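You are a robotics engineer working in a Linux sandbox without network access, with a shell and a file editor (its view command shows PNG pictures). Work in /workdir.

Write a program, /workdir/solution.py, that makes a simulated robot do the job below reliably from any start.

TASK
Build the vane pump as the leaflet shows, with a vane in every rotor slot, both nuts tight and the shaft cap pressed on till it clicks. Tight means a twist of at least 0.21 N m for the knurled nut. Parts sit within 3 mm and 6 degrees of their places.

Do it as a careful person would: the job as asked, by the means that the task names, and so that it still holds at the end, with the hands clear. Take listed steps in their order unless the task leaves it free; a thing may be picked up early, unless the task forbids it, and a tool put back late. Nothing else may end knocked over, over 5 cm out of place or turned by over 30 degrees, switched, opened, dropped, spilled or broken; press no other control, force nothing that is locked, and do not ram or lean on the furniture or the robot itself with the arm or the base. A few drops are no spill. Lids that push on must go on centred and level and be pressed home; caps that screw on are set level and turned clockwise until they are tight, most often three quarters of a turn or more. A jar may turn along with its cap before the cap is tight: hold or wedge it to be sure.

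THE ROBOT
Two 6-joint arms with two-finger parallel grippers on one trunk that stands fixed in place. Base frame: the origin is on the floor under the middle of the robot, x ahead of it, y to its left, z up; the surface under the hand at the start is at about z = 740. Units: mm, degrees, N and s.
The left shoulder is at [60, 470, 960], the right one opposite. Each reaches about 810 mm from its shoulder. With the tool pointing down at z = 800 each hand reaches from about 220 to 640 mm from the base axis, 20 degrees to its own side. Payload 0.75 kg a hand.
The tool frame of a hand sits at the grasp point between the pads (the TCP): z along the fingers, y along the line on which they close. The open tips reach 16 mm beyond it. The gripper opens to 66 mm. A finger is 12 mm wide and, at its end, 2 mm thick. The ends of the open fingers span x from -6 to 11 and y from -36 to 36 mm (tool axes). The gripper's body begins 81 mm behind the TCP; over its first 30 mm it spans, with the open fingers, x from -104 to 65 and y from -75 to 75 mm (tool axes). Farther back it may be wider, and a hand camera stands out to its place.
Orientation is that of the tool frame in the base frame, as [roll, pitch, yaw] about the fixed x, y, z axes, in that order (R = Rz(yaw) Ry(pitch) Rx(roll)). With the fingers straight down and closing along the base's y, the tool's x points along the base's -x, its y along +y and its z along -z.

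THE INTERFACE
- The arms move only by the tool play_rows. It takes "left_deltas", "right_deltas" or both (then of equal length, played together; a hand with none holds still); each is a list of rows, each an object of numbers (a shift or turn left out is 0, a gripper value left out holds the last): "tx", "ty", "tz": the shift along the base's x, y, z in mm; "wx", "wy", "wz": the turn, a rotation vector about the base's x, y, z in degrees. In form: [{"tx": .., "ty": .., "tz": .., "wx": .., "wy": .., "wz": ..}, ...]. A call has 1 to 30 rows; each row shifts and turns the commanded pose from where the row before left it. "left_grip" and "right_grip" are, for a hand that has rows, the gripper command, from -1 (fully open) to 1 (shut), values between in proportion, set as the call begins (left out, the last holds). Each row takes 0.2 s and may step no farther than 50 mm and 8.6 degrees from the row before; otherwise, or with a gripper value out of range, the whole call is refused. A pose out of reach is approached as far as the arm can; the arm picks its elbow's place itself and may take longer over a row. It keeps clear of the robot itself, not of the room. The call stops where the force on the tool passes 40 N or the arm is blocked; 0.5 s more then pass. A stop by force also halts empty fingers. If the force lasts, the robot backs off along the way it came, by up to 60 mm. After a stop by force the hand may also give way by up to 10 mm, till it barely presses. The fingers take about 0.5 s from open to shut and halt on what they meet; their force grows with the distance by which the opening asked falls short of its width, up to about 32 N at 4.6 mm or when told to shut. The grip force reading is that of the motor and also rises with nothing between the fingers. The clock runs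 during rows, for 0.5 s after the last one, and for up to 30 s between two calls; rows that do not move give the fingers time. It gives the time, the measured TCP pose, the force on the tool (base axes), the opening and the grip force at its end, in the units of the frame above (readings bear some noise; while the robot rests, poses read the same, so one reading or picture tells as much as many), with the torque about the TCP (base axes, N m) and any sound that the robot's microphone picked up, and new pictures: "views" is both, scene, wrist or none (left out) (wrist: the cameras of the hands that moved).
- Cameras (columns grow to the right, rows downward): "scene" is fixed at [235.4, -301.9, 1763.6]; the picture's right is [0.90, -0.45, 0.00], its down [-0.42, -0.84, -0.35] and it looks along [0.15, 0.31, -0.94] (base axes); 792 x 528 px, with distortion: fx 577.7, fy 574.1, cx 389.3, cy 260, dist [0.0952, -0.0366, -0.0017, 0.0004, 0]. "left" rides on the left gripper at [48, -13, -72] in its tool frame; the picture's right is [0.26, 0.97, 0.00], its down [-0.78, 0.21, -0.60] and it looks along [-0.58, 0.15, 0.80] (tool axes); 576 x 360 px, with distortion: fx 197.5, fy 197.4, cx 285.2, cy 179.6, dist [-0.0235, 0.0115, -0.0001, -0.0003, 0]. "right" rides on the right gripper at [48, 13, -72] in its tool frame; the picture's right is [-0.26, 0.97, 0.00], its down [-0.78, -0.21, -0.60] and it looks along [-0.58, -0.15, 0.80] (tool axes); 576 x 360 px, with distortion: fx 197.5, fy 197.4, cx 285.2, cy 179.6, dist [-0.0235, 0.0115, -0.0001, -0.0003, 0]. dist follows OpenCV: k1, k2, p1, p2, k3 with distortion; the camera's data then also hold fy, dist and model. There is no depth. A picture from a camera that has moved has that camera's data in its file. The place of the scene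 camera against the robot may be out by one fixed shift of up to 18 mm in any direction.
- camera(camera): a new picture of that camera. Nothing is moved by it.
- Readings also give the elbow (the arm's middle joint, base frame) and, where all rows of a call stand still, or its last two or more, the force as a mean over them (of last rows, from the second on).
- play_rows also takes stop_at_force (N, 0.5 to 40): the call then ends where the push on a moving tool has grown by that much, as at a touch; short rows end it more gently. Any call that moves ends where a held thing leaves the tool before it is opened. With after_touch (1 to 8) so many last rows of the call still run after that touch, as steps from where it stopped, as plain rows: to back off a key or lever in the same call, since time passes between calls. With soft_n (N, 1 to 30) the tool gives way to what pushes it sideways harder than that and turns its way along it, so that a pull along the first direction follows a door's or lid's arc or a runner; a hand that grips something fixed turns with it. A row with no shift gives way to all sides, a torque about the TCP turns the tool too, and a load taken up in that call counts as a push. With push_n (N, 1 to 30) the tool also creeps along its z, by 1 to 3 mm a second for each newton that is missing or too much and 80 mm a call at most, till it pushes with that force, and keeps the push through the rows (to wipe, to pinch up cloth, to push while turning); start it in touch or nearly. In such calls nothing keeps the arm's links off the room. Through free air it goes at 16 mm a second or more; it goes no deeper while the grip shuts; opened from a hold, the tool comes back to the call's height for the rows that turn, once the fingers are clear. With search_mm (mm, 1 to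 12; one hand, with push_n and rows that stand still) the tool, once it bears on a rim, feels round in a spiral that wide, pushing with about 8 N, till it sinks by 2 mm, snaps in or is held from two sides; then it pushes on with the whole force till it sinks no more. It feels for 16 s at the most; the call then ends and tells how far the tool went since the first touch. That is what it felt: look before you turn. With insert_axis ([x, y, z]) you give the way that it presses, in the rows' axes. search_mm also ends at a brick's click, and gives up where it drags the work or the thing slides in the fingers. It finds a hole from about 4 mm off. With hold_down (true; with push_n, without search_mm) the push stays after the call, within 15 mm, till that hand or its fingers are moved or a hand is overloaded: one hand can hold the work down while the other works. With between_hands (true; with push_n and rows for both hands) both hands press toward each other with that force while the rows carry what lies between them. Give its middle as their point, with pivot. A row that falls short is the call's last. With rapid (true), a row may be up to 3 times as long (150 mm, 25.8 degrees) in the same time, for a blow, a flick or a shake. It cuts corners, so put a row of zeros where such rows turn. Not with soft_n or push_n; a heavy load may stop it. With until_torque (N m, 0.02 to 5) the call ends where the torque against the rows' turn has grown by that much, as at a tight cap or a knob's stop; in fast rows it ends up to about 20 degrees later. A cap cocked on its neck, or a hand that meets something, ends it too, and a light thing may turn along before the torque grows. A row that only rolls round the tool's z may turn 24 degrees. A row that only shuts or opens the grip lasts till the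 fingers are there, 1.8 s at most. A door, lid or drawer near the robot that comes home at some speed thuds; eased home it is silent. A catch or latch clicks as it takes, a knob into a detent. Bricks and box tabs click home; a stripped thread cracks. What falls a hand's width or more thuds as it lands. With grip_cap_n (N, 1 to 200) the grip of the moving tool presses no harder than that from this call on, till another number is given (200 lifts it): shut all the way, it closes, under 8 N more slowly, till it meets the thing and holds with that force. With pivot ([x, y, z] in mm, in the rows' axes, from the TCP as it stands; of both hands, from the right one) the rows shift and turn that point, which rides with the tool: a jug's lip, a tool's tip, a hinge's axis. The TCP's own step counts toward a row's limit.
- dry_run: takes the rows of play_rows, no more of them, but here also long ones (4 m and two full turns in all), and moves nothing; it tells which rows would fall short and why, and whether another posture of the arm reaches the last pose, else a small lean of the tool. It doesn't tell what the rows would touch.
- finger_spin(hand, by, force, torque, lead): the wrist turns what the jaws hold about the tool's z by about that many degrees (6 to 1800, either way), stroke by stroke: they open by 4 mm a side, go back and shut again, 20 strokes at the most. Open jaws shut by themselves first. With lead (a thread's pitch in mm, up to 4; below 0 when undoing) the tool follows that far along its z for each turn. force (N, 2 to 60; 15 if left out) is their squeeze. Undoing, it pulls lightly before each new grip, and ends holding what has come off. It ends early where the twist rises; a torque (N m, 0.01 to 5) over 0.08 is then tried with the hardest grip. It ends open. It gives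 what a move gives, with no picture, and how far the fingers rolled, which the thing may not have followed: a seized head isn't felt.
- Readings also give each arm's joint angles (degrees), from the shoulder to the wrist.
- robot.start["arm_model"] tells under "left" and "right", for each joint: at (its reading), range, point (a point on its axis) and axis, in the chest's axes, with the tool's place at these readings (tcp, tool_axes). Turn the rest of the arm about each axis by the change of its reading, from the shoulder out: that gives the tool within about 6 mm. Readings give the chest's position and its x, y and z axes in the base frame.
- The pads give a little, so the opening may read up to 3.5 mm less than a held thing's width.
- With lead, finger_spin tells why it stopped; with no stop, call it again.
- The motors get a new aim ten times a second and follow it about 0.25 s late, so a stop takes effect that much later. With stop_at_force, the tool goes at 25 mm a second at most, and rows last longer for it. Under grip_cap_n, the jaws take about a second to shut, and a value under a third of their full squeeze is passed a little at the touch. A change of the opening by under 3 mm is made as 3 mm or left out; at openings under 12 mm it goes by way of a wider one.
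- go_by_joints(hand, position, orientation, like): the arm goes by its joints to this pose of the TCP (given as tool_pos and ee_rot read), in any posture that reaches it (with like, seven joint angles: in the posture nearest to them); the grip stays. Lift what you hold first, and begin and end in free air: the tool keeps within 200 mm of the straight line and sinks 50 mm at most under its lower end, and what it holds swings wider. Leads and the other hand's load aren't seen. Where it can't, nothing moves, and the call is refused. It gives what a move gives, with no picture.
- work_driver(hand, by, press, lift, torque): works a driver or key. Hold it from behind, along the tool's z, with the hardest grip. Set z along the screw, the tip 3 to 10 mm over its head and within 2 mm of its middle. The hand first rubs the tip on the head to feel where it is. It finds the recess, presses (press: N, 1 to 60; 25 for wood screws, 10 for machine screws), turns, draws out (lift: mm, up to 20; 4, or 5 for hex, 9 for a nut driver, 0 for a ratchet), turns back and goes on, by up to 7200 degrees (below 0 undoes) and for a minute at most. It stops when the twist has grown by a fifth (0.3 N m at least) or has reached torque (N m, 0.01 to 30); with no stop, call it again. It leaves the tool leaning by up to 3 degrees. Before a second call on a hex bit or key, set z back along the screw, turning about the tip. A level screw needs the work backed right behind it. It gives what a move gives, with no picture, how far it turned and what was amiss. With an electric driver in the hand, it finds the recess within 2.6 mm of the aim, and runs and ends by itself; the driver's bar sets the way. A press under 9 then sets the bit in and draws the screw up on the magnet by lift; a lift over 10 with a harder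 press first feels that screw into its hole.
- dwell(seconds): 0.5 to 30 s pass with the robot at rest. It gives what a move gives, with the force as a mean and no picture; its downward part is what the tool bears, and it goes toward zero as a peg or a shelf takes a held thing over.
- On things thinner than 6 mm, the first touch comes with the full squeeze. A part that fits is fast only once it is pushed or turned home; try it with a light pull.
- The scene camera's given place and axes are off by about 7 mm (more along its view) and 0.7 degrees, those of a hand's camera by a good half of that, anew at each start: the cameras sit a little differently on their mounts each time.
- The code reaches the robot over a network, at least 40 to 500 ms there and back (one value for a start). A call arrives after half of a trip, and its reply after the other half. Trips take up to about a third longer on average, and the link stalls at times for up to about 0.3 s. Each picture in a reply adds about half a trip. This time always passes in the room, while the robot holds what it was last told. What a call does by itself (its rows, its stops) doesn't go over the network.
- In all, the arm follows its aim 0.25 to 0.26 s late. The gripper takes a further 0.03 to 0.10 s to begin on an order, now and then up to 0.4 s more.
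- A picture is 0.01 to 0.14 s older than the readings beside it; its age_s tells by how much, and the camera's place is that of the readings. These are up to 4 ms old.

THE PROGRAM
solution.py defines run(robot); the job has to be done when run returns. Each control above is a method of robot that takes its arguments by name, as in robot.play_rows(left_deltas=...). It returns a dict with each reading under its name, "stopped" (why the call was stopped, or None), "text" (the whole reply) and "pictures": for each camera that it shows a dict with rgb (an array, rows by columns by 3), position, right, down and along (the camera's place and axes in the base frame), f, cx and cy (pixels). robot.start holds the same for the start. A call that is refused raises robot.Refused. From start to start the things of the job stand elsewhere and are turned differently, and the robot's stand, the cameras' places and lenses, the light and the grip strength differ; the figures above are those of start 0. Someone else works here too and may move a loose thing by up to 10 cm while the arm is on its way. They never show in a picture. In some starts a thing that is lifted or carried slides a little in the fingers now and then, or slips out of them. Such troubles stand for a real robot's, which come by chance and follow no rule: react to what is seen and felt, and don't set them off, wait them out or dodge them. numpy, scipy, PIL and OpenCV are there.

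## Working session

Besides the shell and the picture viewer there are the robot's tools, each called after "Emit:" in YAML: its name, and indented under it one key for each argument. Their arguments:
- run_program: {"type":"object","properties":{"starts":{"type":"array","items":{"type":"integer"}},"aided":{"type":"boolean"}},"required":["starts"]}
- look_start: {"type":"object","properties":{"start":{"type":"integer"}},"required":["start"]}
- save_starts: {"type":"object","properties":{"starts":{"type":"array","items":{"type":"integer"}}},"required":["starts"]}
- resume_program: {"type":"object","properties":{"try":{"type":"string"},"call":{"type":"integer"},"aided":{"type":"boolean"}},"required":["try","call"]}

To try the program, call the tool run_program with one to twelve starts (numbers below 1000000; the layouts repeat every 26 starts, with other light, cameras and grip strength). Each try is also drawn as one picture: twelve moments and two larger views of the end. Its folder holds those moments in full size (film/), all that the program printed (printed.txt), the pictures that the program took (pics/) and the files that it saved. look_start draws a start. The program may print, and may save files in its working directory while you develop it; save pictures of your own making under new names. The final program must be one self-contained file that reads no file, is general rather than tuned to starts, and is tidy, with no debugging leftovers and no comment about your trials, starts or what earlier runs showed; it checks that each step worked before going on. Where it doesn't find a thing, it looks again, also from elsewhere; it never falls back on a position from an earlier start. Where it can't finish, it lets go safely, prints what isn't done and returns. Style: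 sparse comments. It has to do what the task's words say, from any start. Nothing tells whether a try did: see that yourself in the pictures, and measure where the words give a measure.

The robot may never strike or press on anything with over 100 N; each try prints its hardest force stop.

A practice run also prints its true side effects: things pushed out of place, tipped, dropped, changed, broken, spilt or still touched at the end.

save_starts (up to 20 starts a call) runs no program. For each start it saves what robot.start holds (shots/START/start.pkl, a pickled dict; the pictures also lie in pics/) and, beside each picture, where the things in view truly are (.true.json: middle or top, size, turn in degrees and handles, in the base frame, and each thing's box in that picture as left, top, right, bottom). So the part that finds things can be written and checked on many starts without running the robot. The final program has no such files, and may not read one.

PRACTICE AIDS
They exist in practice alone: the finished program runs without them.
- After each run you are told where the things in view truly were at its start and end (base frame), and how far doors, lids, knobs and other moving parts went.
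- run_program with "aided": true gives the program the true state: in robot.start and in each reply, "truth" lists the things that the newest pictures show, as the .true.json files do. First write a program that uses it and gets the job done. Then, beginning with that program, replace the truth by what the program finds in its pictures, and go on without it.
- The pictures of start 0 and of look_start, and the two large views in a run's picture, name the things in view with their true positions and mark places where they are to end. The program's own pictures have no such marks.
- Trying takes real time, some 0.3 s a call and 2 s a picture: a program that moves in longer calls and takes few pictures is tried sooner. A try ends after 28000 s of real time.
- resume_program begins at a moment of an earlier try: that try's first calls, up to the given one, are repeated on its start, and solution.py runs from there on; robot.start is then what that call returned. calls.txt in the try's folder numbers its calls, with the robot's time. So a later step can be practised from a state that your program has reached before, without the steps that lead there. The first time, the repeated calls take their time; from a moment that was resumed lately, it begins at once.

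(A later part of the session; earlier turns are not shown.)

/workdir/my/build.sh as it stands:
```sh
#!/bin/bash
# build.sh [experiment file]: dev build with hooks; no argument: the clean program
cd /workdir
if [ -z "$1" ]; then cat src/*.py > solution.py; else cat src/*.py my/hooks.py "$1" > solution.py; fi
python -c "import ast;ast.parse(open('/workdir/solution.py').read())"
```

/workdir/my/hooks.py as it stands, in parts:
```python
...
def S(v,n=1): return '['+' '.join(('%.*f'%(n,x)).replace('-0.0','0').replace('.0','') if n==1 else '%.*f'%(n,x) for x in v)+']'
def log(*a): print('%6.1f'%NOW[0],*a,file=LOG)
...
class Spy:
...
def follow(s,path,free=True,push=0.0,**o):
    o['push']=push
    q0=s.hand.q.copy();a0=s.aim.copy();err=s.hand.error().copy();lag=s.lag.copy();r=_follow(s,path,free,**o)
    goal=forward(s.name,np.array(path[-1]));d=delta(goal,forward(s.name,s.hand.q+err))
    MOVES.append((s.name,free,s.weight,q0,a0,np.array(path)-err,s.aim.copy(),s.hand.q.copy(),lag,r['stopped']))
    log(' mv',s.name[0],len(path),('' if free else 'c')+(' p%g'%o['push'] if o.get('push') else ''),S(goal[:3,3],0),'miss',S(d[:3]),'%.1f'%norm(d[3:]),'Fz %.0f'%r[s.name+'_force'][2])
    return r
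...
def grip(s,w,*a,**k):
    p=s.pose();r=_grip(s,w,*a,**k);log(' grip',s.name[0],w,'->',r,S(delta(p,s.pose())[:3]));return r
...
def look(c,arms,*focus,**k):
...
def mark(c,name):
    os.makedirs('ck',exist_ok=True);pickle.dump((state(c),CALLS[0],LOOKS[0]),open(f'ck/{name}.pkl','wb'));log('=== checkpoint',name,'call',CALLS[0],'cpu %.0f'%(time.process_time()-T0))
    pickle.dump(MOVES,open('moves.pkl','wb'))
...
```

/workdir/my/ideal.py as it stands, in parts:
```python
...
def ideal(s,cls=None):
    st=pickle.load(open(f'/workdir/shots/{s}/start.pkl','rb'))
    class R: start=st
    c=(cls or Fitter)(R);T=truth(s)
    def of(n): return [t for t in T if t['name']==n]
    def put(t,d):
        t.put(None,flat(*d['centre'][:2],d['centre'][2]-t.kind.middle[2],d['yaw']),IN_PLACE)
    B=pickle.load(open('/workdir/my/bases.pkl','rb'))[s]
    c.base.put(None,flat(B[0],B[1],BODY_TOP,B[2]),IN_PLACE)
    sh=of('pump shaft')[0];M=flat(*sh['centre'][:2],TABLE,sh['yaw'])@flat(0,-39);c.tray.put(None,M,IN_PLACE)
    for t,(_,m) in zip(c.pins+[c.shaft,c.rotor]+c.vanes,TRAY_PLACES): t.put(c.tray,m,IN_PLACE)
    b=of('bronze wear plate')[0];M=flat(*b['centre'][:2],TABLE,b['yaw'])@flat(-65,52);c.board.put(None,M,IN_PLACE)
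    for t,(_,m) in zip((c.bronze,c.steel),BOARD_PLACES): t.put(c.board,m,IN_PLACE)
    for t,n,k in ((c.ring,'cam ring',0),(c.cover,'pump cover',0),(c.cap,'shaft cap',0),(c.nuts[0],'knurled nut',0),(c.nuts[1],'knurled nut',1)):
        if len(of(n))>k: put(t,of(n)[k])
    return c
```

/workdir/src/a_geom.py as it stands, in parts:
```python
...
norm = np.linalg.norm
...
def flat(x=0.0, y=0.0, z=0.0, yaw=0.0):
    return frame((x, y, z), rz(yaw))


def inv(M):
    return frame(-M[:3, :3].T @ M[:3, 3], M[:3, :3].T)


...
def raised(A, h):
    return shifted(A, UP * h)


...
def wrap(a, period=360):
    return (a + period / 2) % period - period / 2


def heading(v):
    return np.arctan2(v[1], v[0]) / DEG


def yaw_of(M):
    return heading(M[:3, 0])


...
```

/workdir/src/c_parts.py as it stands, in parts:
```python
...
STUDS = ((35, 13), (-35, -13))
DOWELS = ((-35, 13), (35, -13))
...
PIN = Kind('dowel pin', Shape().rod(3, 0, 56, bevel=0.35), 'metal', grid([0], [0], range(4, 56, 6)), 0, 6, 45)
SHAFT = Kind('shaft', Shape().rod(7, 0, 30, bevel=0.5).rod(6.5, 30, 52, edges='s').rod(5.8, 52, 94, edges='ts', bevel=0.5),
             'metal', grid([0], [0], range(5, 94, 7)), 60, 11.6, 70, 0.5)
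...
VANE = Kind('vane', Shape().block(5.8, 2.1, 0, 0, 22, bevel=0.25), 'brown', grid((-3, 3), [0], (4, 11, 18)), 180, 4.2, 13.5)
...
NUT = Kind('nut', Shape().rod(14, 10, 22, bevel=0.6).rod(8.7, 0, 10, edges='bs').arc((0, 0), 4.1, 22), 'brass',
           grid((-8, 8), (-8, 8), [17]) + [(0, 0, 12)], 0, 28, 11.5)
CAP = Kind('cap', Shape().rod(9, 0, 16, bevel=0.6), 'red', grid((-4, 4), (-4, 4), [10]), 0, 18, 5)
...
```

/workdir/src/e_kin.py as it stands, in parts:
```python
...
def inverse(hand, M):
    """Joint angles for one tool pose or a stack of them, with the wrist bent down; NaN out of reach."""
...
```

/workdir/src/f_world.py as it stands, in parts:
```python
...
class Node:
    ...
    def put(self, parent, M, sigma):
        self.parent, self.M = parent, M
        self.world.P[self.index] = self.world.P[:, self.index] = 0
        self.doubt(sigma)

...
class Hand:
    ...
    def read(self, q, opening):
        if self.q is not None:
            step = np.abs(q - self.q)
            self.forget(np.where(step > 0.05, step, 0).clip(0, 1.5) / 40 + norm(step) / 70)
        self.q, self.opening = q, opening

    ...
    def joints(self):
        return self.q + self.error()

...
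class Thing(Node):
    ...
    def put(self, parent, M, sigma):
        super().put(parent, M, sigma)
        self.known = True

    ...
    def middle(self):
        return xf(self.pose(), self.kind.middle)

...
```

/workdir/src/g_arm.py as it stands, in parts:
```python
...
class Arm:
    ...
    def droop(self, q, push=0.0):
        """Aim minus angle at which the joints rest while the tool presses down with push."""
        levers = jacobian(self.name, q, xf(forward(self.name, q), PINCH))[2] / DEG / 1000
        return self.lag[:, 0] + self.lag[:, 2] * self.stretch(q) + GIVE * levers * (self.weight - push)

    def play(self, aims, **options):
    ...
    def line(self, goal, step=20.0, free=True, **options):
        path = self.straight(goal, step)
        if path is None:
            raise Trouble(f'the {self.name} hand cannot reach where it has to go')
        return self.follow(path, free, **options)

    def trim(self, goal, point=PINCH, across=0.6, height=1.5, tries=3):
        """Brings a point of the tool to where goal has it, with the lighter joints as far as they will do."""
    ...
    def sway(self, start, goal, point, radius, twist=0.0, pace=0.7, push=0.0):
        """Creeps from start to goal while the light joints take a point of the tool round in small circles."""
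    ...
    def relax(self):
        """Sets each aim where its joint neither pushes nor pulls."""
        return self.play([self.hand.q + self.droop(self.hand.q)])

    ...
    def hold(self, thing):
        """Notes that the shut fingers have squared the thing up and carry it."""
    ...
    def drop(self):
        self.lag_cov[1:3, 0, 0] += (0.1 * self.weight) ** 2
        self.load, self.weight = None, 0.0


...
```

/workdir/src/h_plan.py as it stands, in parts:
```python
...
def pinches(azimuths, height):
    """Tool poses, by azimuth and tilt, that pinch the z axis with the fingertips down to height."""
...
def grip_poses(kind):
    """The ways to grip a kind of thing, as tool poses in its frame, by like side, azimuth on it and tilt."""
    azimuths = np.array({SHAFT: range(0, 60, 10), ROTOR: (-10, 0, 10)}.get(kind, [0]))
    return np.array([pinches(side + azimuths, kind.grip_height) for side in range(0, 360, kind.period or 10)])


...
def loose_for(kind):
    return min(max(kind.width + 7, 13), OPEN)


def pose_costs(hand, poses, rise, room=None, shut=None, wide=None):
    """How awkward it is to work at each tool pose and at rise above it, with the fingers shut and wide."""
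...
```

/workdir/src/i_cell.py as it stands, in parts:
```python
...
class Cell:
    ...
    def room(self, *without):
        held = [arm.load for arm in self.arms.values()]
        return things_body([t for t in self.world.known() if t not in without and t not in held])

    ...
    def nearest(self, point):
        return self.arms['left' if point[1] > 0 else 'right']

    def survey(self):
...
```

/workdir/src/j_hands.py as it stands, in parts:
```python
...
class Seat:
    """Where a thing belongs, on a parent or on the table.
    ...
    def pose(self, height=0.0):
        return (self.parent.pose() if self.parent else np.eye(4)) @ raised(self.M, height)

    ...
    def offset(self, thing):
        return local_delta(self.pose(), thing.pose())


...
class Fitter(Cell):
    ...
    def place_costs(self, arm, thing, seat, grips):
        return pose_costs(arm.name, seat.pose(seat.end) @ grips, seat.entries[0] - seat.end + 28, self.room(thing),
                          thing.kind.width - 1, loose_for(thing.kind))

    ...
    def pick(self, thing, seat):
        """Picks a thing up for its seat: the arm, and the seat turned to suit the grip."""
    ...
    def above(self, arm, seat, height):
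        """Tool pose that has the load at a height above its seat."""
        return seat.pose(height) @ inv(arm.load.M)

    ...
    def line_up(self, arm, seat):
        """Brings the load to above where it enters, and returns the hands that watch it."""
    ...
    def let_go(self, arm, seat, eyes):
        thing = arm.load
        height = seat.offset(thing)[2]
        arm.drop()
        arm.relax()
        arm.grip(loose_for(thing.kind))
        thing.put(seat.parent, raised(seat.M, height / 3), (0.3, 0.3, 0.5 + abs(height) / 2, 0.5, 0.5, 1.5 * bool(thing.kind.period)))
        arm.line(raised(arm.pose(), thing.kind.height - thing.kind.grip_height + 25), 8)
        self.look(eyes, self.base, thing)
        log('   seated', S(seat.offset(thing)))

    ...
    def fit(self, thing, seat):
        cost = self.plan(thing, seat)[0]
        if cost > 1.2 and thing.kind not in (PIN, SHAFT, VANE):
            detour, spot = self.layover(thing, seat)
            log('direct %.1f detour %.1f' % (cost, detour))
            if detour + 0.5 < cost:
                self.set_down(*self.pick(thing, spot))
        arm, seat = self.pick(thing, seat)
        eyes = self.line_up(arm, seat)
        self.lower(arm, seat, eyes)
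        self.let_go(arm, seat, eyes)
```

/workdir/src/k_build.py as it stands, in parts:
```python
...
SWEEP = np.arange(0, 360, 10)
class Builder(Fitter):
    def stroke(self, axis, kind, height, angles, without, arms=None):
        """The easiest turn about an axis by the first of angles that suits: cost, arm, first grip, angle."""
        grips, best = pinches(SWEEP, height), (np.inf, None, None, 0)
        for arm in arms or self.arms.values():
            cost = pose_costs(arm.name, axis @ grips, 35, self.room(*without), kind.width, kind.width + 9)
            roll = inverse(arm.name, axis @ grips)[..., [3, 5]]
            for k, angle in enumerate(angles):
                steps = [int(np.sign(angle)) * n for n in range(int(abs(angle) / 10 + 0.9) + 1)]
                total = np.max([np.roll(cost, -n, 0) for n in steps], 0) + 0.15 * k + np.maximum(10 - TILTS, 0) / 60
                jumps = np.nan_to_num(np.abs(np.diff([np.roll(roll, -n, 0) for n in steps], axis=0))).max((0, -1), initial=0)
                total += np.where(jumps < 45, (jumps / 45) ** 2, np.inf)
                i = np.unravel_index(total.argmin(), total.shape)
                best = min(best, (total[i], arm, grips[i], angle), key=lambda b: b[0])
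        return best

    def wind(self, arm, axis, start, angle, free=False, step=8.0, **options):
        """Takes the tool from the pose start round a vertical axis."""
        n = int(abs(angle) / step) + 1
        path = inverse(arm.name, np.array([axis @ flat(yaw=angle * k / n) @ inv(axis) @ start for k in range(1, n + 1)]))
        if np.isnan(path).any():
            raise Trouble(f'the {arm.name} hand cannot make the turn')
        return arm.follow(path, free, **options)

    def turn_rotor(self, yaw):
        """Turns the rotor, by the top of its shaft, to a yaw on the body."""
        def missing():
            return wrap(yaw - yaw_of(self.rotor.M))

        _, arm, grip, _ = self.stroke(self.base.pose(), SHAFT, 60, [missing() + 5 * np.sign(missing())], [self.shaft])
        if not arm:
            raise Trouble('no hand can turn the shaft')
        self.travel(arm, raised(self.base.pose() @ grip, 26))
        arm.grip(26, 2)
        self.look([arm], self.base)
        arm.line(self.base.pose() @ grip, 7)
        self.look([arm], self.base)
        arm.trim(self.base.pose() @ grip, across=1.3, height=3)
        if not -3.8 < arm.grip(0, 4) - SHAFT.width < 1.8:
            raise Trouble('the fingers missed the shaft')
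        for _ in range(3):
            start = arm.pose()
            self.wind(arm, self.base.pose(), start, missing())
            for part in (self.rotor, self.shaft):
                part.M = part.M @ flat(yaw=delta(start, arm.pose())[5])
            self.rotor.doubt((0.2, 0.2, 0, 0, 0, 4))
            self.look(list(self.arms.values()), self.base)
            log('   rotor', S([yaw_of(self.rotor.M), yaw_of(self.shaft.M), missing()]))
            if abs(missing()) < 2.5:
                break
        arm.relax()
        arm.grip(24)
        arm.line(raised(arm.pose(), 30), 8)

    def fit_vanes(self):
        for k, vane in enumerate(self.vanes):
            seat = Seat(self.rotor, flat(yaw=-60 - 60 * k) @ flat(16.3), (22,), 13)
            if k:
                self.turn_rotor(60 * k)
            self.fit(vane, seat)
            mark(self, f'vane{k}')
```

```bash
cd /workdir; grep -E "off|seated|===|TEXT|STOP|Error|Trouble|grip . 0|rotor \[|direct" runs/018_start0/log.txt | cut -c1-150
```

```text
 339.0  grip r 0 -> 42.1 [0 0.1 -0.1]
 366.1    off [0.9 -0.1 60.1 -0.8 0.3 0.2] goal 62.5
 369.6    off [-1.3 -0.3 52.4 -0.5 1 0.1] goal 55.6
 373.1    off [-0.1 -0.4 38.5 0.8 0 0.4] goal 40.4
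 376.7    off [-0.2 0.3 24.8 -0.2 0.4 0.2] goal 26.5
 380.3    off [-0.6 -0.3 17.6 -0.4 0.5 0.1] goal 20.3
 383.9    off [0.4 0 7 0.4 0.2 0] goal 5.6
 387.2    off [0.6 0.4 0.9 0.1 0.4 0.3] goal -1.5
 392.7    seated [0.5 0 1 0.4 -0.7 -0.3]
 392.7 === checkpoint rotor call 234 cpu 5
 412.7  grip l 0 -> 57.9 [-0.2 0 -0.1]
 447.2    off [2 -1.8 52.8 0.4 -0.5 -0.4] goal 50.3
 450.8    off [-0.9 -0.8 48.3 -0.1 0 0] goal 48.3
 454.3    off [0.2 -0.2 38.3 0.1 -0.2 0.2] goal 38.0
 457.9    off [0.7 -0.6 34.5 0.2 -0.3 -0.1] goal 33.8
 461.6    off [0.3 -0.5 28.2 -0.1 0.1 0] goal 30.0
 465.1    off [0.5 -0.4 24.9 0.1 -0.2 -0.1] goal 23.7
 468.7    off [0.4 -0.3 19.6 0 -0.2 -0.2] goal 20.4
 472.3    off [0.4 -0.2 14.7 0.1 -0.1 0.1] goal 15.1
 475.9    off [0.6 0.1 3.2 -0.1 0 0.2] goal 2.7
 479.3    off [0.9 0.7 1.5 0.4 -1 0.1] goal -1.5
 482.7    off [0.8 0.4 1.9 0.2 -1 0.1] goal -1.5
 486.0    off [1 0.6 1.8 0.4 -1.1 0.1] goal -1.5
 491.5    seated [0.1 0.1 1.3 -0.7 -0.1 0]
 491.5 === checkpoint ring call 290 cpu 11
    raise Trouble(f'no hand can take the {kind.name} to its place')
<run_path>.Trouble: no hand can take the vane to its place
 491.5 === checkpoint fail call 290 cpu 11
```

```bash
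cd /workdir; python - <<'E'
s=open('src/k_build.py').read()
a=s.index("    def stroke(");b=s.index("    def wind(")
s=s[:a]+'''    def stroke(self, thing, axis, grips, angles, arms=None):
        """The easiest turn of a thing by the first of angles that suits: cost, arm, first grip, angle.

        grips are tool poses on the axis, by azimuth and tilt."""
        width, best = thing.kind.width, (np.inf, None, None, 0)
        for arm in arms or self.arms.values():
            cost = pose_costs(arm.name, axis @ grips, 35, self.room(thing), width, width + 9) + grips[..., 2, 0].clip(0)
            roll = inverse(arm.name, axis @ grips)[..., [3, 5]]
            for k, angle in enumerate(angles):
                steps = [int(np.sign(angle)) * n for n in range(int(abs(angle) / 10 + 0.9) + 1)]
                total = np.max([np.roll(cost, -n, 0) for n in steps], 0) + 0.15 * k
                jumps = np.nan_to_num(np.abs(np.diff([np.roll(roll, -n, 0) for n in steps], axis=0))).max((0, -1), initial=0)
                total += np.where(jumps < 45, (jumps / 45) ** 2, np.inf)
                i = np.unravel_index(total.argmin(), total.shape)
                best = min(best, (total[i], arm, grips[i], angle), key=lambda b: b[0])
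        return best

'''+s[b:]
s=s.replace("self.stroke(self.base.pose(), SHAFT, 60, [missing() + 5 * np.sign(missing())], [self.shaft])","self.stroke(self.shaft, self.base.pose(), pinches(SWEEP, 60), [missing() + 5 * np.sign(missing())])")
a=s.index("    def fit_vanes(")
s=s[:a]+'''    def slot(self, k):
        return Seat(self.rotor, flat(yaw=60 * k) @ flat(16.3), (22,), 13)

    def fit_vane(self, vane):
        """Fits a vane at the handiest slot, after turning an empty slot to that side."""
        costs = [self.place_costs(self.nearest(vane.middle()), vane, self.slot(k), grip_poses(VANE)).min() for k in range(6)]
        filled = [round(heading(v.M[:3, 3]) / 60) % 6 for v in self.vanes if v.parent is self.rotor]
        handy = int(np.argmin(costs))
        empty = min(set(range(6)) - set(filled), key=lambda k: abs(wrap(handy - k - 0.1, 6)))
        if empty != handy:
            self.turn_rotor(60 * (round(yaw_of(self.rotor.M) / 60) + handy - empty))
        self.fit(vane, self.slot(empty))


'''
open('src/k_build.py','w').write(s)
s=open('src/j_hands.py').read()
s=s.replace("thing.kind not in (PIN, SHAFT, VANE):","thing.kind not in (PIN, SHAFT):")
s=s.replace("""        arm.drop()
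        arm.relax()
        arm.grip(loose_for(thing.kind))
""","""        arm.drop()
        arm.relax()
        arm.grip(loose_for(thing.kind))
""")
open('src/j_hands.py','w').write(s)
E
cat >> my/hooks.py <<'E'
def true_of(name,near):
    T=[t for t in TRUTH[0] or [] if t['name']==name]
    if not T: return '-'
    t=min(T,key=lambda t:norm(np.array(t['centre'])-near));return 'TRUE %s yaw %d tilt %d'%(S(t['centre'],0),t['yaw'],t['tilt'])
START=int(os.getcwd().split('start')[-1]) if 'start' in os.getcwd() else -1
E
cat > my/x3.py <<'E'
def seats(c):
    B=c.base
    return dict(pin0=(c.pins[1],Seat(B,flat(*DOWELS[0],-12),(12,),6)),pin1=(c.pins[0],Seat(B,flat(*DOWELS[1],-12),(12,),6)),bronze=(c.bronze,Seat(B,flat(),(61.5,44))),shaft=(c.shaft,Seat(B,flat(z=-22),(30,22),4)),
      rotor=(c.rotor,Seat(B,flat(z=8),(64,22))),ring=(c.ring,Seat(B,flat(z=8),(53.5,36,22))),steel=(c.steel,Seat(B,flat(z=30),(42,31.5,14))),cover=(c.cover,Seat(B,flat(z=38),(34,23.5,6))))
def nut_test(c,nut,stud,strokes,push=2):
    seat=Seat(c.base,flat(*stud,51),(10.5,),0)
    arm,seat=c.pick(nut,seat)
    grips=np.array([[flat(yaw=a)@inv(nut.M)] for a in SWEEP])
    cost,_,g,angle=c.stroke(nut,seat.pose(5),grips,range(-150,-20,20),[arm]);log('stroke',cost,angle)
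    seat=Seat(c.base,seat.M@g@nut.M,seat.entries)
    eyes=c.line_up(arm,seat);stalls=0
    def rep(w): log('   NUT',w,S(seat.offset(nut)),true_of('knurled nut',nut.middle()),'M',S(LAST[0][arm.name+'_moment'],2),'F',S(LAST[0][arm.name+'_force']))
    for k in range(7):
        h=seat.offset(nut)[2]
        arm.sway(c.above(arm,seat,h),c.above(arm,seat,h-3),nut.M[:3,3],.8,0,.6);c.look(eyes,c.base,jolt=3);rep('down')
        stalls=stalls+1 if h-seat.offset(nut)[2]<.8 else 0
        if stalls>1 or seat.offset(nut)[2]<1: break
    mark(c,'nutset')
    for k in range(strokes):
        axis=seat.pose();h=seat.offset(nut)[2];s0=arm.pose()
        c.wind(arm,axis,s0,angle,push=push if k<2 else 0);c.look(eyes,c.base,jolt=3);rep('turn %d by %.0f'%(k,wrap(yaw_of(arm.pose())-yaw_of(s0))))
        h=seat.offset(nut)[2];arm.drop();arm.relax();arm.grip(37,2);nut.put(c.base,flat(*stud,51+h),(.3,.3,1,1,1,0))
        g0=flat(z=h)@inv(seat.M)@flat(*stud,51)@g
        c.wind(arm,axis,axis@flat(yaw=angle)@g0,-angle,True);c.look(eyes,c.base);rep('free')
        if k==strokes-1 or seat.offset(nut)[2]<-8: break
        arm.trim(seat.pose(seat.offset(nut)[2]-h)@g0,across=1.2,height=2,tries=2);arm.grip(0,3);arm.hold(nut)
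    arm.line(raised(arm.pose(),40),8);c.look(eyes,c.base);rep('end')
def cap_test(c):
    seat=Seat(c.base,flat(z=60),(12,),0);cap=c.cap
    arm,seat=c.pick(cap,seat);eyes=c.line_up(arm,seat);stalls=0
    def rep(w): log('   CAP',w,S(seat.offset(cap)),true_of('shaft cap',cap.middle()),'F',S(LAST[0][arm.name+'_force']),LAST[0].get('sound'))
    for k in range(7):
        h=seat.offset(cap)[2]
        arm.sway(c.above(arm,seat,h),c.above(arm,seat,h-3),cap.M[:3,3],.8,0,.6);c.look(eyes,c.base,jolt=3);rep('down')
        stalls=stalls+1 if h-seat.offset(cap)[2]<.8 else 0
        if stalls>1 or seat.offset(cap)[2]<-3: break
    mark(c,'capset')
    for push in (4,8,12,16,20,25,30):
        r=arm.follow([arm.hand.joints()],False,push) if 0 else arm.play([arm.hand.q+arm.droop(arm.hand.q,push)]*3)
        log(r['text'][-300:] if 'click' in r['text'] else '');c.look(eyes,c.base,jolt=3);rep('push %d'%push)
    h=seat.offset(cap)[2];arm.drop();arm.relax();arm.grip(27,3);cap.put(c.base,flat(z=60+h),(.3,.3,1,1,1,0))
    arm.line(raised(arm.pose(),40),8);c.look(eyes,c.base);rep('end')
LAST=[None];_take=Cell.take
def take(c,r): LAST[0]=r;return _take(c,r)
Cell.take=take
def run(robot):
    c=Builder(Spy(robot))
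    try:
        c.survey();mark(c,'survey');s=seats(c)
        def do(*names):
            for n in names: c.fit(*s[n]);mark(c,n)
        if START==10: nut_test(c,c.nuts[0],STUDS[0],14)
        elif START==12: do('shaft');cap_test(c)
        elif START in (0,13):
            do('bronze','ring','steel','cover');nut_test(c,c.nuts[0],STUDS[0],12)
        else:
            do('bronze','shaft','rotor','ring')
            for k,v in enumerate(c.vanes[:4]): c.fit_vane(v);mark(c,f'vane{k}')
    except Exception: log(traceback.format_exc())
    mark(c,'end')
E
my/build.sh my/x3.py
```

```text
(no output)
```

Emit:
run_program:
  starts: [0,1,9,10,12,13]
  aided: true

```text
start 0: the program ran to its end; ended at 509 s after 318 calls; force stops 0; side effects: none; picture: runs/019_start0/film.png
truly, at the start (base frame, mm): bronze wear plate middle [473.0, 201.0, 762.0], turned -84.0 degrees; cam ring middle [378.0, 190.0, 756.0], turned 20.0 degrees; steel port plate middle [576.0, 212.0, 762.0], turned -84.0 degrees; pump cover middle [380.0, 310.0, 755.0], turned 52.0 degrees; dowel pin middle [640.0, -207.0, 778.0], turned -101.0 degrees; dowel pin middle [632.0, -246.0, 778.0], turned -101.0 degrees; pump shaft middle [623.0, -295.0, 791.0], turned -101.0 degrees; slotted rotor middle [604.0, -363.0, 777.0], turned -101.0 degrees; pump vane middle [559.0, -192.0, 770.0], turned -11.0 degrees; pump vane middle [553.0, -227.0, 770.0], turned -11.0 degrees; pump vane middle [546.0, -262.0, 770.0], turned -11.0 degrees; pump vane middle [539.0, -298.0, 770.0], turned -11.0 degrees; pump vane middle [532.0, -333.0, 770.0], turned -11.0 degrees; pump vane middle [525.0, -368.0, 770.0], turned -11.0 degrees; knurled nut middle [455.0, -332.0, 751.0], turned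 -14.0 degrees; knurled nut middle [432.0, -153.0, 751.0], turned -11.0 degrees
truly, at the end (base frame, mm): bronze wear plate middle [480.0, 0.0, 806.0], turned -90.0 degrees; cam ring middle [480.0, 0.0, 821.0], turned 90.0 degrees; steel port plate middle [480.0, 0.0, 836.0], turned -90.0 degrees; pump cover middle [481.0, 0.0, 849.0], turned 90.0 degrees; dowel pin middle [640.0, -207.0, 778.0], turned -101.0 degrees; dowel pin middle [632.0, -246.0, 778.0], turned -101.0 degrees; pump shaft middle [623.0, -295.0, 791.0], turned -101.0 degrees; slotted rotor middle [604.0, -363.0, 777.0], turned -101.0 degrees; pump vane middle [559.0, -192.0, 770.0], turned -11.0 degrees; pump vane middle [553.0, -227.0, 770.0], turned -11.0 degrees; pump vane middle [546.0, -262.0, 770.0], turned -11.0 degrees; pump vane middle [539.0, -298.0, 770.0], turned -11.0 degrees; pump vane middle [532.0, -333.0, 770.0], turned -11.0 degrees; pump vane middle [525.0, -368.0, 770.0], turned -11.0 degrees; knurled nut middle [493.0, -35.0, 872.0], turned -66.0 degrees; knurled nut middle [432.0, -153.0, 751.0], turned -11.0 degrees

start 1: the program ran to its end; ended at 370 s after 259 calls; force stops 0; side effects: none; picture: runs/019_start1/film.png
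truly, at the start (base frame, mm): bronze wear plate middle [489.0, 333.0, 762.0], turned -80.0 degrees; cam ring middle [608.0, 522.0, 763.0], turned -50.0 degrees; steel port plate middle [591.0, 351.0, 762.0], turned -80.0 degrees; pump cover middle [349.0, 256.0, 749.0], turned 99.0 degrees; dowel pin middle [511.0, -97.0, 778.0], turned -83.0 degrees; dowel pin middle [516.0, -137.0, 778.0], turned -83.0 degrees; pump shaft middle [522.0, -186.0, 791.0], turned -83.0 degrees; slotted rotor middle [524.0, -256.0, 777.0], turned -83.0 degrees; pump vane middle [429.0, -107.0, 770.0], turned 7.0 degrees; pump vane middle [434.0, -142.0, 770.0], turned 7.0 degrees; pump vane middle [438.0, -178.0, 770.0], turned 7.0 degrees; pump vane middle [442.0, -214.0, 770.0], turned 7.0 degrees; pump vane middle [447.0, -250.0, 770.0], turned 7.0 degrees; pump vane middle [451.0, -285.0, 770.0], turned 7.0 degrees; knurled nut middle [377.0, 21.0, 751.0], turned -76.0 degrees; knurled nut middle [603.0, 161.0, 751.0], turned 35.0 degrees
truly, at the end (base frame, mm): bronze wear plate middle [480.0, 100.0, 806.0], turned -90.0 degrees; cam ring middle [608.0, 522.0, 763.0], turned -50.0 degrees; steel port plate middle [591.0, 351.0, 762.0], turned -80.0 degrees; pump cover middle [349.0, 256.0, 749.0], turned 99.0 degrees; dowel pin middle [511.0, -97.0, 778.0], turned -83.0 degrees; dowel pin middle [516.0, -137.0, 778.0], turned -83.0 degrees; pump shaft middle [480.0, 100.0, 827.0], turned -91.0 degrees; slotted rotor middle [480.0, 100.0, 821.0], turned -91.0 degrees; pump vane middle [429.0, -107.0, 770.0], turned 7.0 degrees; pump vane middle [434.0, -142.0, 770.0], turned 7.0 degrees; pump vane middle [438.0, -178.0, 770.0], turned 7.0 degrees; pump vane middle [442.0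, -214.0, 770.0], turned 7.0 degrees; pump vane middle [447.0, -250.0, 770.0], turned 7.0 degrees; pump vane middle [451.0, -285.0, 770.0], turned 7.0 degrees; knurled nut middle [377.0, 21.0, 751.0], turned -76.0 degrees; knurled nut middle [603.0, 161.0, 751.0], turned 35.0 degrees

start 9: the program ran to its end; ended at 194 s after 112 calls; force stops 0; side effects: none; picture: runs/019_start9/film.png
truly, at the start (base frame, mm): bronze wear plate middle [382.0, 227.0, 762.0], turned -95.0 degrees; cam ring middle [385.0, 395.0, 767.0], turned -26.0 degrees; steel port plate middle [486.0, 218.0, 762.0], turned -95.0 degrees; pump cover middle [580.0, 389.0, 755.0], turned -107.0 degrees; dowel pin middle [492.0, -157.0, 778.0], turned -75.0 degrees; dowel pin middle [502.0, -196.0, 778.0], turned -75.0 degrees; pump shaft middle [516.0, -244.0, 791.0], turned -75.0 degrees; slotted rotor middle [529.0, -313.0, 777.0], turned -75.0 degrees; pump vane middle [413.0, -179.0, 770.0], turned 15.0 degrees; pump vane middle [422.0, -214.0, 770.0], turned 15.0 degrees; pump vane middle [432.0, -248.0, 770.0], turned 15.0 degrees; pump vane middle [441.0, -283.0, 770.0], turned 15.0 degrees; pump vane middle [451.0, -318.0, 770.0], turned 15.0 degrees; pump vane middle [461.0, -352.0, 770.0], turned 15.0 degrees; knurled nut middle [423.0, 117.0, 751.0], turned 20.0 degrees; knurled nut middle [691.0, -208.0, 751.0], turned -178.0 degrees
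truly, at the end (base frame, mm): bronze wear plate middle [480.0, 0.0, 806.0], turned -90.0 degrees; cam ring middle [385.0, 395.0, 767.0], turned -26.0 degrees; steel port plate middle [486.0, 218.0, 762.0], turned -95.0 degrees; pump cover middle [580.0, 389.0, 755.0], turned -107.0 degrees; dowel pin middle [492.0, -157.0, 778.0], turned -75.0 degrees; dowel pin middle [502.0, -196.0, 778.0], turned -75.0 degrees; pump shaft middle [480.0, 0.0, 827.0], turned -30.0 degrees; slotted rotor middle [488.0, -293.0, 777.0], turned -75.0 degrees; pump vane middle [413.0, -179.0, 770.0], turned 15.0 degrees; pump vane middle [422.0, -214.0, 770.0], turned 15.0 degrees; pump vane middle [432.0, -248.0, 770.0], turned 15.0 degrees; pump vane middle [441.0, -283.0, 770.0], turned 15.0 degrees; pump vane middle [451.0, -318.0, 770.0], turned 15.0 degrees; pump vane middle [461.0, -352.0, 770.0], turned 15.0 degrees; knurled nut middle [423.0, 117.0, 751.0], turned 20.0 degrees; knurled nut middle [691.0, -208.0, 751.0], turned -178.0 degrees

start 10: the program ran to its end; ended at 339 s after 131 calls; force stops 1, the hardest at 40 N; side effects: none; picture: runs/019_start10/film.png
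truly, at the start (base frame, mm): bronze wear plate middle [486.0, 145.0, 762.0], turned -72.0 degrees; cam ring middle [356.0, 298.0, 756.0], turned -96.0 degrees; steel port plate middle [585.0, 177.0, 762.0], turned -72.0 degrees; pump cover middle [488.0, 306.0, 767.0], turned -138.0 degrees; dowel pin middle [559.0, -254.0, 778.0], turned -71.0 degrees; dowel pin middle [571.0, -292.0, 778.0], turned -71.0 degrees; pump shaft middle [588.0, -340.0, 791.0], turned -71.0 degrees; slotted rotor middle [605.0, -408.0, 777.0], turned -71.0 degrees; pump vane middle [481.0, -281.0, 770.0], turned 19.0 degrees; pump vane middle [493.0, -315.0, 770.0], turned 19.0 degrees; pump vane middle [504.0, -349.0, 770.0], turned 19.0 degrees; pump vane middle [516.0, -383.0, 770.0], turned 19.0 degrees; pump vane middle [527.0, -417.0, 770.0], turned 19.0 degrees; pump vane middle [539.0, -451.0, 770.0], turned 19.0 degrees; knurled nut middle [354.0, -70.0, 751.0], turned 175.0 degrees; knurled nut middle [340.0, -330.0, 751.0], turned -8.0 degrees
truly, at the end (base frame, mm): bronze wear plate middle [486.0, 145.0, 762.0], turned -72.0 degrees; cam ring middle [356.0, 298.0, 756.0], turned -96.0 degrees; steel port plate middle [585.0, 177.0, 762.0], turned -72.0 degrees; pump cover middle [488.0, 306.0, 767.0], turned -138.0 degrees; dowel pin middle [559.0, -254.0, 778.0], turned -71.0 degrees; dowel pin middle [571.0, -292.0, 778.0], turned -71.0 degrees; pump shaft middle [588.0, -340.0, 791.0], turned -71.0 degrees; slotted rotor middle [605.0, -408.0, 777.0], turned -71.0 degrees; pump vane middle [481.0, -281.0, 770.0], turned 19.0 degrees; pump vane middle [493.0, -315.0, 770.0], turned 19.0 degrees; pump vane middle [504.0, -349.0, 770.0], turned 19.0 degrees;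 pump vane middle [516.0, -383.0, 770.0], turned 19.0 degrees; pump vane middle [527.0, -417.0, 770.0], turned 19.0 degrees; pump vane middle [539.0, -451.0, 770.0], turned 19.0 degrees; knurled nut middle [354.0, -70.0, 751.0], turned 175.0 degrees; knurled nut middle [462.0, -242.0, 754.0], turned -151.0 degrees

start 12: the program ran to its end; ended at 223 s after 120 calls; force stops 0; side effects: none; picture: runs/019_start12/film.png
truly, at the start (base frame, mm): bronze wear plate middle [485.0, 117.0, 762.0], turned -96.0 degrees; cam ring middle [352.0, 152.0, 751.0], turned 19.0 degrees; steel port plate middle [589.0, 106.0, 762.0], turned -96.0 degrees; pump cover middle [569.0, 262.0, 767.0], turned -158.0 degrees; dowel pin middle [503.0, -302.0, 778.0], turned -103.0 degrees; dowel pin middle [494.0, -341.0, 778.0], turned -103.0 degrees; pump shaft middle [483.0, -389.0, 791.0], turned -103.0 degrees; slotted rotor middle [461.0, -456.0, 777.0], turned -103.0 degrees; pump vane middle [424.0, -283.0, 770.0], turned -13.0 degrees; pump vane middle [415.0, -318.0, 770.0], turned -13.0 degrees; pump vane middle [407.0, -353.0, 770.0], turned -13.0 degrees; pump vane middle [399.0, -388.0, 770.0], turned -13.0 degrees; pump vane middle [391.0, -423.0, 770.0], turned -13.0 degrees; pump vane middle [382.0, -458.0, 770.0], turned -13.0 degrees; knurled nut middle [380.0, -24.0, 751.0], turned -39.0 degrees; knurled nut middle [346.0, -202.0, 751.0], turned 57.0 degrees
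truly, at the end (base frame, mm): bronze wear plate middle [485.0, 117.0, 762.0], turned -96.0 degrees; cam ring middle [352.0, 152.0, 751.0], turned 19.0 degrees; steel port plate middle [589.0, 106.0, 762.0], turned -96.0 degrees; pump cover middle [569.0, 262.0, 767.0], turned -158.0 degrees; dowel pin middle [503.0, -302.0, 778.0], turned -103.0 degrees; dowel pin middle [494.0, -341.0, 778.0], turned -103.0 degrees; pump shaft middle [480.0, -100.0, 827.0], turned -90.0 degrees; slotted rotor middle [461.0, -456.0, 777.0], turned -103.0 degrees; pump vane middle [424.0, -283.0, 770.0], turned -13.0 degrees; pump vane middle [415.0, -318.0, 770.0], turned -13.0 degrees; pump vane middle [407.0, -353.0, 770.0], turned -13.0 degrees; pump vane middle [399.0, -388.0, 770.0], turned -13.0 degrees; pump vane middle [391.0, -423.0, 770.0], turned -13.0 degrees; pump vane middle [382.0, -458.0, 770.0], turned -13.0 degrees; knurled nut middle [380.0, -24.0, 751.0], turned -39.0 degrees; knurled nut middle [346.0, -202.0, 751.0], turned 57.0 degrees

start 13: the program ran to its end; ended at 146 s after 85 calls; force stops 0; side effects: none; picture: runs/019_start13/film.png
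truly, at the start (base frame, mm): bronze wear plate middle [450.0, 275.0, 762.0], turned -76.0 degrees; cam ring middle [566.0, 87.0, 758.0], turned 50.0 degrees; steel port plate middle [551.0, 301.0, 762.0], turned -76.0 degrees; pump cover middle [407.0, 453.0, 761.0], turned 21.0 degrees; dowel pin middle [647.0, -139.0, 778.0], turned -95.0 degrees; dowel pin middle [643.0, -179.0, 778.0], turned -95.0 degrees; pump shaft middle [638.0, -229.0, 791.0], turned -95.0 degrees; slotted rotor middle [626.0, -298.0, 777.0], turned -95.0 degrees; pump vane middle [565.0, -132.0, 770.0], turned -5.0 degrees; pump vane middle [562.0, -167.0, 770.0], turned -5.0 degrees; pump vane middle [558.0, -203.0, 770.0], turned -5.0 degrees; pump vane middle [555.0, -239.0, 770.0], turned -5.0 degrees; pump vane middle [552.0, -275.0, 770.0], turned -5.0 degrees; pump vane middle [548.0, -311.0, 770.0], turned -5.0 degrees; knurled nut middle [491.0, -51.0, 752.0], turned 120.0 degrees; knurled nut middle [377.0, -294.0, 751.0], turned 90.0 degrees
truly, at the end (base frame, mm): bronze wear plate middle [480.0, 50.0, 806.0], turned -90.0 degrees; cam ring middle [566.0, 87.0, 758.0], turned 50.0 degrees; steel port plate middle [551.0, 301.0, 762.0], turned -76.0 degrees; pump cover middle [407.0, 453.0, 761.0], turned 21.0 degrees; dowel pin middle [647.0, -139.0, 778.0], turned -95.0 degrees; dowel pin middle [643.0, -179.0, 778.0], turned -95.0 degrees; pump shaft middle [638.0, -229.0, 791.0], turned -95.0 degrees; slotted rotor middle [626.0, -298.0, 777.0], turned -95.0 degrees; pump vane middle [565.0, -132.0, 770.0], turned -5.0 degrees; pump vane middle [562.0, -167.0, 770.0], turned -5.0 degrees; pump vane middle [558.0, -203.0, 770.0], turned -5.0 degrees; pump vane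 middle [555.0, -239.0, 770.0], turned -5.0 degrees; pump vane middle [552.0, -275.0, 770.0], turned -5.0 degrees; pump vane middle [548.0, -311.0, 770.0], turned -5.0 degrees; knurled nut middle [491.0, -51.0, 752.0], turned 120.0 degrees; knurled nut middle [377.0, -294.0, 751.0], turned 90.0 degrees
```

```bash
cd /workdir; for s in 10 12; do echo "## $s"; grep -E "NUT|CAP|stroke|===|TEXT|STOP|Error|Trouble|direct" runs/019_start$s/log.txt | cut -c1-170; done
```

```text
## 10
  39.6 === checkpoint survey call 21 cpu 3
  58.6 stroke 0.1934146977795598 -150
  81.0    NUT down [-0.4 2 10.8 0.3 -0.3 0] TRUE [492 -137 875] yaw 153 tilt 3 M [0.01 -0.18 0.02] F [2.4 2.6 1.1]
  84.0    NUT down [-1.4 1.8 8.9 -0.3 -0.1 0] TRUE [493 -137 873] yaw 153 tilt 3 M [-0.16 0.16 0.03] F [2.7 0.9 7]
  87.1    NUT down [-0.4 0.3 8.4 -0.5 -1 -0.1] TRUE [493 -135 872] yaw 153 tilt 0 M [0.16 -0.26 -0.01] F [-2.9 -1.7 1.4]
  90.2    NUT down [-0.5 0.4 8.4 -0.6 -0.6 0] TRUE [493 -135 872] yaw 153 tilt 0 M [0.10 -0.22 -0.02] F [-0.2 0.2 1.8]
  90.2 === checkpoint nutset call 54 cpu 6
  95.8    NUT turn 0 by -150 [1.6 -0.1 8.9 -3 1.7 -150.3] TRUE [493 -135 872] yaw 3 tilt 0 M [0.13 -0.17 0.06] F [-5.8 -5 -1.2]
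 105.1    NUT free [0.1 -0.3 7.4 0.8 -0.4 110] TRUE [493 -135 872] yaw 3 tilt 0 M [-0.03 0.04 0.00] F [10 8.5 -0.1]
 114.3    NUT turn 1 by -62 [0.2 -1.2 7.3 -3 -0.4 47.7] TRUE [493 -135 872] yaw -59 tilt 0 M [-0.41 -0.01 0.04] F [4.4 3.5 13.7]
 130.2    NUT free [0.1 0.2 7.9 0 0.4 110] TRUE [493 -135 872] yaw 41 tilt 0 M [-0.06 -0.07 0.00] F [6.3 6.1 -2.4]
 151.0    NUT turn 2 by -62 [1.4 0 8.6 2.7 2.5 48.6] TRUE [493 -135 872] yaw -22 tilt 0 M [0.49 -0.48 0.04] F [-20.1 -14.6 8.1]
 165.7    NUT free [0.1 0.2 8.2 0 0.2 110] TRUE [493 -135 872] yaw 89 tilt 0 M [-0.16 0.13 0.02] F [9.6 7.9 0]
 186.5    NUT turn 3 by -62 [1.6 0.3 8.7 3.1 2.3 48.4] TRUE [493 -135 872] yaw 33 tilt 0 M [0.45 -0.55 0.10] F [-17.3 -13.8 2.6]
 201.4    NUT free [0.1 0.2 8.3 0 0.2 110] TRUE [493 -135 872] yaw 127 tilt 0 M [-0.16 0.08 -0.03] F [10 7.6 -2.4]
 222.1    NUT turn 4 by -62 [2.4 0.1 8.5 0.9 -0.7 47.9] TRUE [493 -135 872] yaw 69 tilt 0 M [0.45 -0.44 0.10] F [-20.7 -16 7.5]
 237.0    NUT free [0.1 0.2 8.3 0.1 0.1 110] TRUE [493 -135 872] yaw 175 tilt 0 M [-0.08 0.03 0.00] F [8.3 7.2 -1.2]
 257.9    NUT turn 5 by -62 [-1.3 0.9 7.7 6.2 -3.4 47.6] TRUE [493 -135 872] yaw 124 tilt 0 M [0.43 -0.48 0.04] F [-17.6 -14.1 3.9]
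 272.6    NUT free [0.1 0.3 8.2 -0.2 0.2 110] TRUE [493 -136 872] yaw -113 tilt 0 M [-0.18 0.11 -0.01] F [9.5 7.8 -2.1]
 293.2    NUT turn 6 by -62 [1.7 0.2 8.8 2.9 2.2 48.4] TRUE [493 -135 872] yaw 165 tilt 0 M [0.46 -0.58 0.04] F [-20.7 -15.4 6.9]
 308.0    NUT free [0.1 0.4 8.4 -0.1 0.1 110] TRUE [493 -135 872] yaw -66 tilt 0 M [-0.04 -0.01 0.01] F [6.8 5.7 -2.8]
 327.6 STOPPED play_rows stopped in row 27 (right hand): the force on the tool passed its limit at 40 N (the readings are from after the stop); the commanded pose is now 
 328.4    NUT turn 7 by -40 [4 17.2 -16.6 5.4 -14.1 68.6] TRUE [483 -147 858] yaw -111 tilt 57 M [-0.16 0.14 -0.05] F [6.6 6.3 0.5]
 338.6    NUT free [0.1 -0.1 -15.9 0.3 0.3 110] TRUE [462 -242 754] yaw -151 tilt 90 M [-0.03 0.12 0.02] F [-0.1 0.1 1.3]
    raise Trouble(f'the {self.name} hand cannot reach where it has to go')
<run_path>.Trouble: the right hand cannot reach where it has to go
 338.6 === checkpoint end call 131 cpu 10
## 12
  46.9 === checkpoint survey call 21 cpu 3
 130.3 === checkpoint shaft call 66 cpu 8
 174.4    CAP down [0.7 -2.3 13 -3.3 3.7 -0.2] - F [-1.5 -0.1 5.5] None
 178.2    CAP down [-1.4 0.2 6.2 1.1 -2.2 -0.1] - F [0.8 0.1 3] None
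 182.0    CAP down [-2.5 -1.2 4.1 0.6 -0.2 0.1] - F [-2.5 -3.1 5] None
 184.8 TEXT heard: snap
 185.9    CAP down [-0.8 -0.5 3.1 0.1 0.3 0.1] - F [-3.5 -3.3 7.1] None
 189.9    CAP down [-0.5 -0.3 3.1 0 0.9 -0.2] - F [0.2 -0.4 8.3] None
 193.7    CAP down [-0.6 -0.3 3.2 -0.1 2 0] - F [-0.1 -0.8 7.6] None
 193.7 === checkpoint capset call 102 cpu 12
 196.7    CAP push 4 [-1.4 -0.3 3.2 -0.1 2.8 0.1] - F [3.4 3.5 5.6] None
 199.7    CAP push 8 [-2.6 -0.5 3 -0.1 2.8 0.1] - F [2.4 2.5 6.4] None
 202.7    CAP push 12 [-3.4 -0.9 3 0 2.7 -0.1] - F [-0.1 1.2 11.3] None
 205.7    CAP push 16 [-4.2 -1 3 0.3 2.3 -0.3] - F [2.9 3.3 15.5] None
 208.8    CAP push 20 [-3.6 -1.2 3.2 -0.3 0.2 -0.4] - F [6 6.2 17.3] None
 211.8    CAP push 25 [-4.5 -1 2.7 0.3 1.2 -0.6] - F [7.5 7.8 24.3] None
 214.8    CAP push 30 [-4.1 -0.9 3 -0.1 0 -0.8] - F [11.6 10 28.3] None
 222.9    CAP end [-0.5 0.1 2.4 0.2 -0.4 -120] - F [1.1 0.5 -4.1] None
 222.9 === checkpoint end call 120 cpu 13
```

```bash
cd /workdir; echo "## 0"; grep -E "NUT|stroke|===|TEXT|STOP|Error|Trouble|direct|seated" runs/019_start0/log.txt | cut -c1-150|head -24; for s in 1 9 13; do echo "## $s"; grep -E "===|TEXT|STOP|direct" runs/019_start$s/log.txt | cut -c1-150|tail -4; grep -B7 Traceback runs/019_start$s/log.txt | cut -c1-150; grep "Trouble:" runs/019_start$s/log.txt; done
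```

```text
## 0
  41.6 === checkpoint survey call 21 cpu 3
 219.1    seated [-0.2 0.2 2.5 -0.1 -0.3 -0.5]
 219.1 === checkpoint bronze call 135 cpu 15
 302.7    seated [0.5 -0.1 0.1 -0.2 0.2 0.4]
 302.7 === checkpoint ring call 188 cpu 21
 377.4    seated [0.4 0.3 0.9 1.3 -0.4 -0.4]
 377.4 === checkpoint steel call 238 cpu 26
 447.6    seated [0.2 0.2 1.7 1 -0.2 -0.9]
 447.6 === checkpoint cover call 284 cpu 30
 470.9 stroke 0.9771518516582636 -50
 496.4    NUT down [-0.2 0.2 9.4 2.4 -1.1 0.4] TRUE [493 -35 872] yaw -15 tilt 0 M [0.10 -0.32 -0.03] F [-4 -3.7 3.9]
 499.7    NUT down [-0.1 0.2 9.2 2.1 -1.3 0] TRUE [493 -35 872] yaw -16 tilt 0 M [-0.24 0.26 0.05] F [-1.4 -1.9 11.3]
 503.0    NUT down [-0.4 0.1 9.2 2 -1.1 0.1] TRUE [493 -35 872] yaw -16 tilt 0 M [-0.17 0.25 0.09] F [4 4 10.2]
 503.0 === checkpoint nutset call 314 cpu 33
 506.7    NUT turn 0 by -50 [-0.4 -0.3 8.7 1.5 -2.5 -50.2] TRUE [493 -35 872] yaw -66 tilt 0 M [-0.02 0.14 0.04] F [-7.6 -7 3.7]
    raise Trouble(f'the {arm.name} hand cannot make the turn')
<run_path>.Trouble: the right hand cannot make the turn
 509.0 === checkpoint end call 318 cpu 34
## 1
 295.2 === checkpoint shaft call 203 cpu 24
 370.2 === checkpoint rotor call 259 cpu 29
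 370.2 direct inf detour inf
 370.2 === checkpoint end call 259 cpu 29
 365.2    off [-1.3 0.2 1.6 0.3 0.2 0.3] goal -1.5
 367.6  grip r 50 -> 50.0 [0 -0.1 -0.3]
 369.5  mv r 5  [471 89 873] miss [0.3 -0.8 -5.8] 0.5 Fz -6
 370.2 look 107 r[-0.4 -0.4 -0.9] l[-0.4 -0.6 0.2] body:0.56/330 rotor:0.70/597
 370.2    seated [-0.3 0.3 1.2 0.5 0.5 -1.2]
 370.2 === checkpoint rotor call 259 cpu 29
 370.2 direct inf detour inf
 370.2 Traceback (most recent call last):
<run_path>.Trouble: no hand can take the cam ring to its place
## 9
  39.6 === checkpoint survey call 21 cpu 3
 107.9 === checkpoint bronze call 62 cpu 7
 178.7 === checkpoint shaft call 103 cpu 12
 193.6 === checkpoint end call 112 cpu 13
 185.6  grip r 61 -> 60.6 [-0.2 -0.1 -0.4]
 187.5  mv r 5  [524 -314 812] miss [0.4 0.7 -1] 0.3 Fz 2
 188.3 look 41 r[1.5 -0.1 0] tray:0.00/0 rotor:0.00/0
 189.3  mv r 1  [525 -314 811] miss [0.3 0.9 0.2] 0.1 Fz 0
 190.8  mv r 3  [525 -314 796] miss [0.6 0.7 0.2] 0.5 Fz 3
 191.6 look 42 r[0.2 0 0.2] tray:0.00/0 rotor:0.00/0
 193.6  grip r 0 -> 0.0 [-0.2 -0.8 -1.1]
 193.6 Traceback (most recent call last):
<run_path>.Trouble: the fingers missed the rotor
## 13
  39.1 === checkpoint survey call 21 cpu 3
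 145.8 === checkpoint bronze call 85 cpu 10
 145.8 direct inf detour inf
 145.8 === checkpoint end call 85 cpu 10
 139.4    off [-0.8 0.2 1.4 0.1 0.2 0] goal -1.5
 143.0  grip l 65 -> 64.7 [0.1 0.2 -0.1]
 144.9  mv l 5  [481 47 856] miss [-0.3 -0.4 2.3] 0.5 Fz -5
 145.8 look 32 l[0.4 -1.5 0.3] r[-0.2 0 0.2] body:0.73/628 bronze:0.77/602
 145.8    seated [0.1 0.3 1.6 0.2 -0.2 0.1]
 145.8 === checkpoint bronze call 85 cpu 10
 145.8 direct inf detour inf
 145.8 Traceback (most recent call last):
<run_path>.Trouble: no hand can take the cam ring to its place
```

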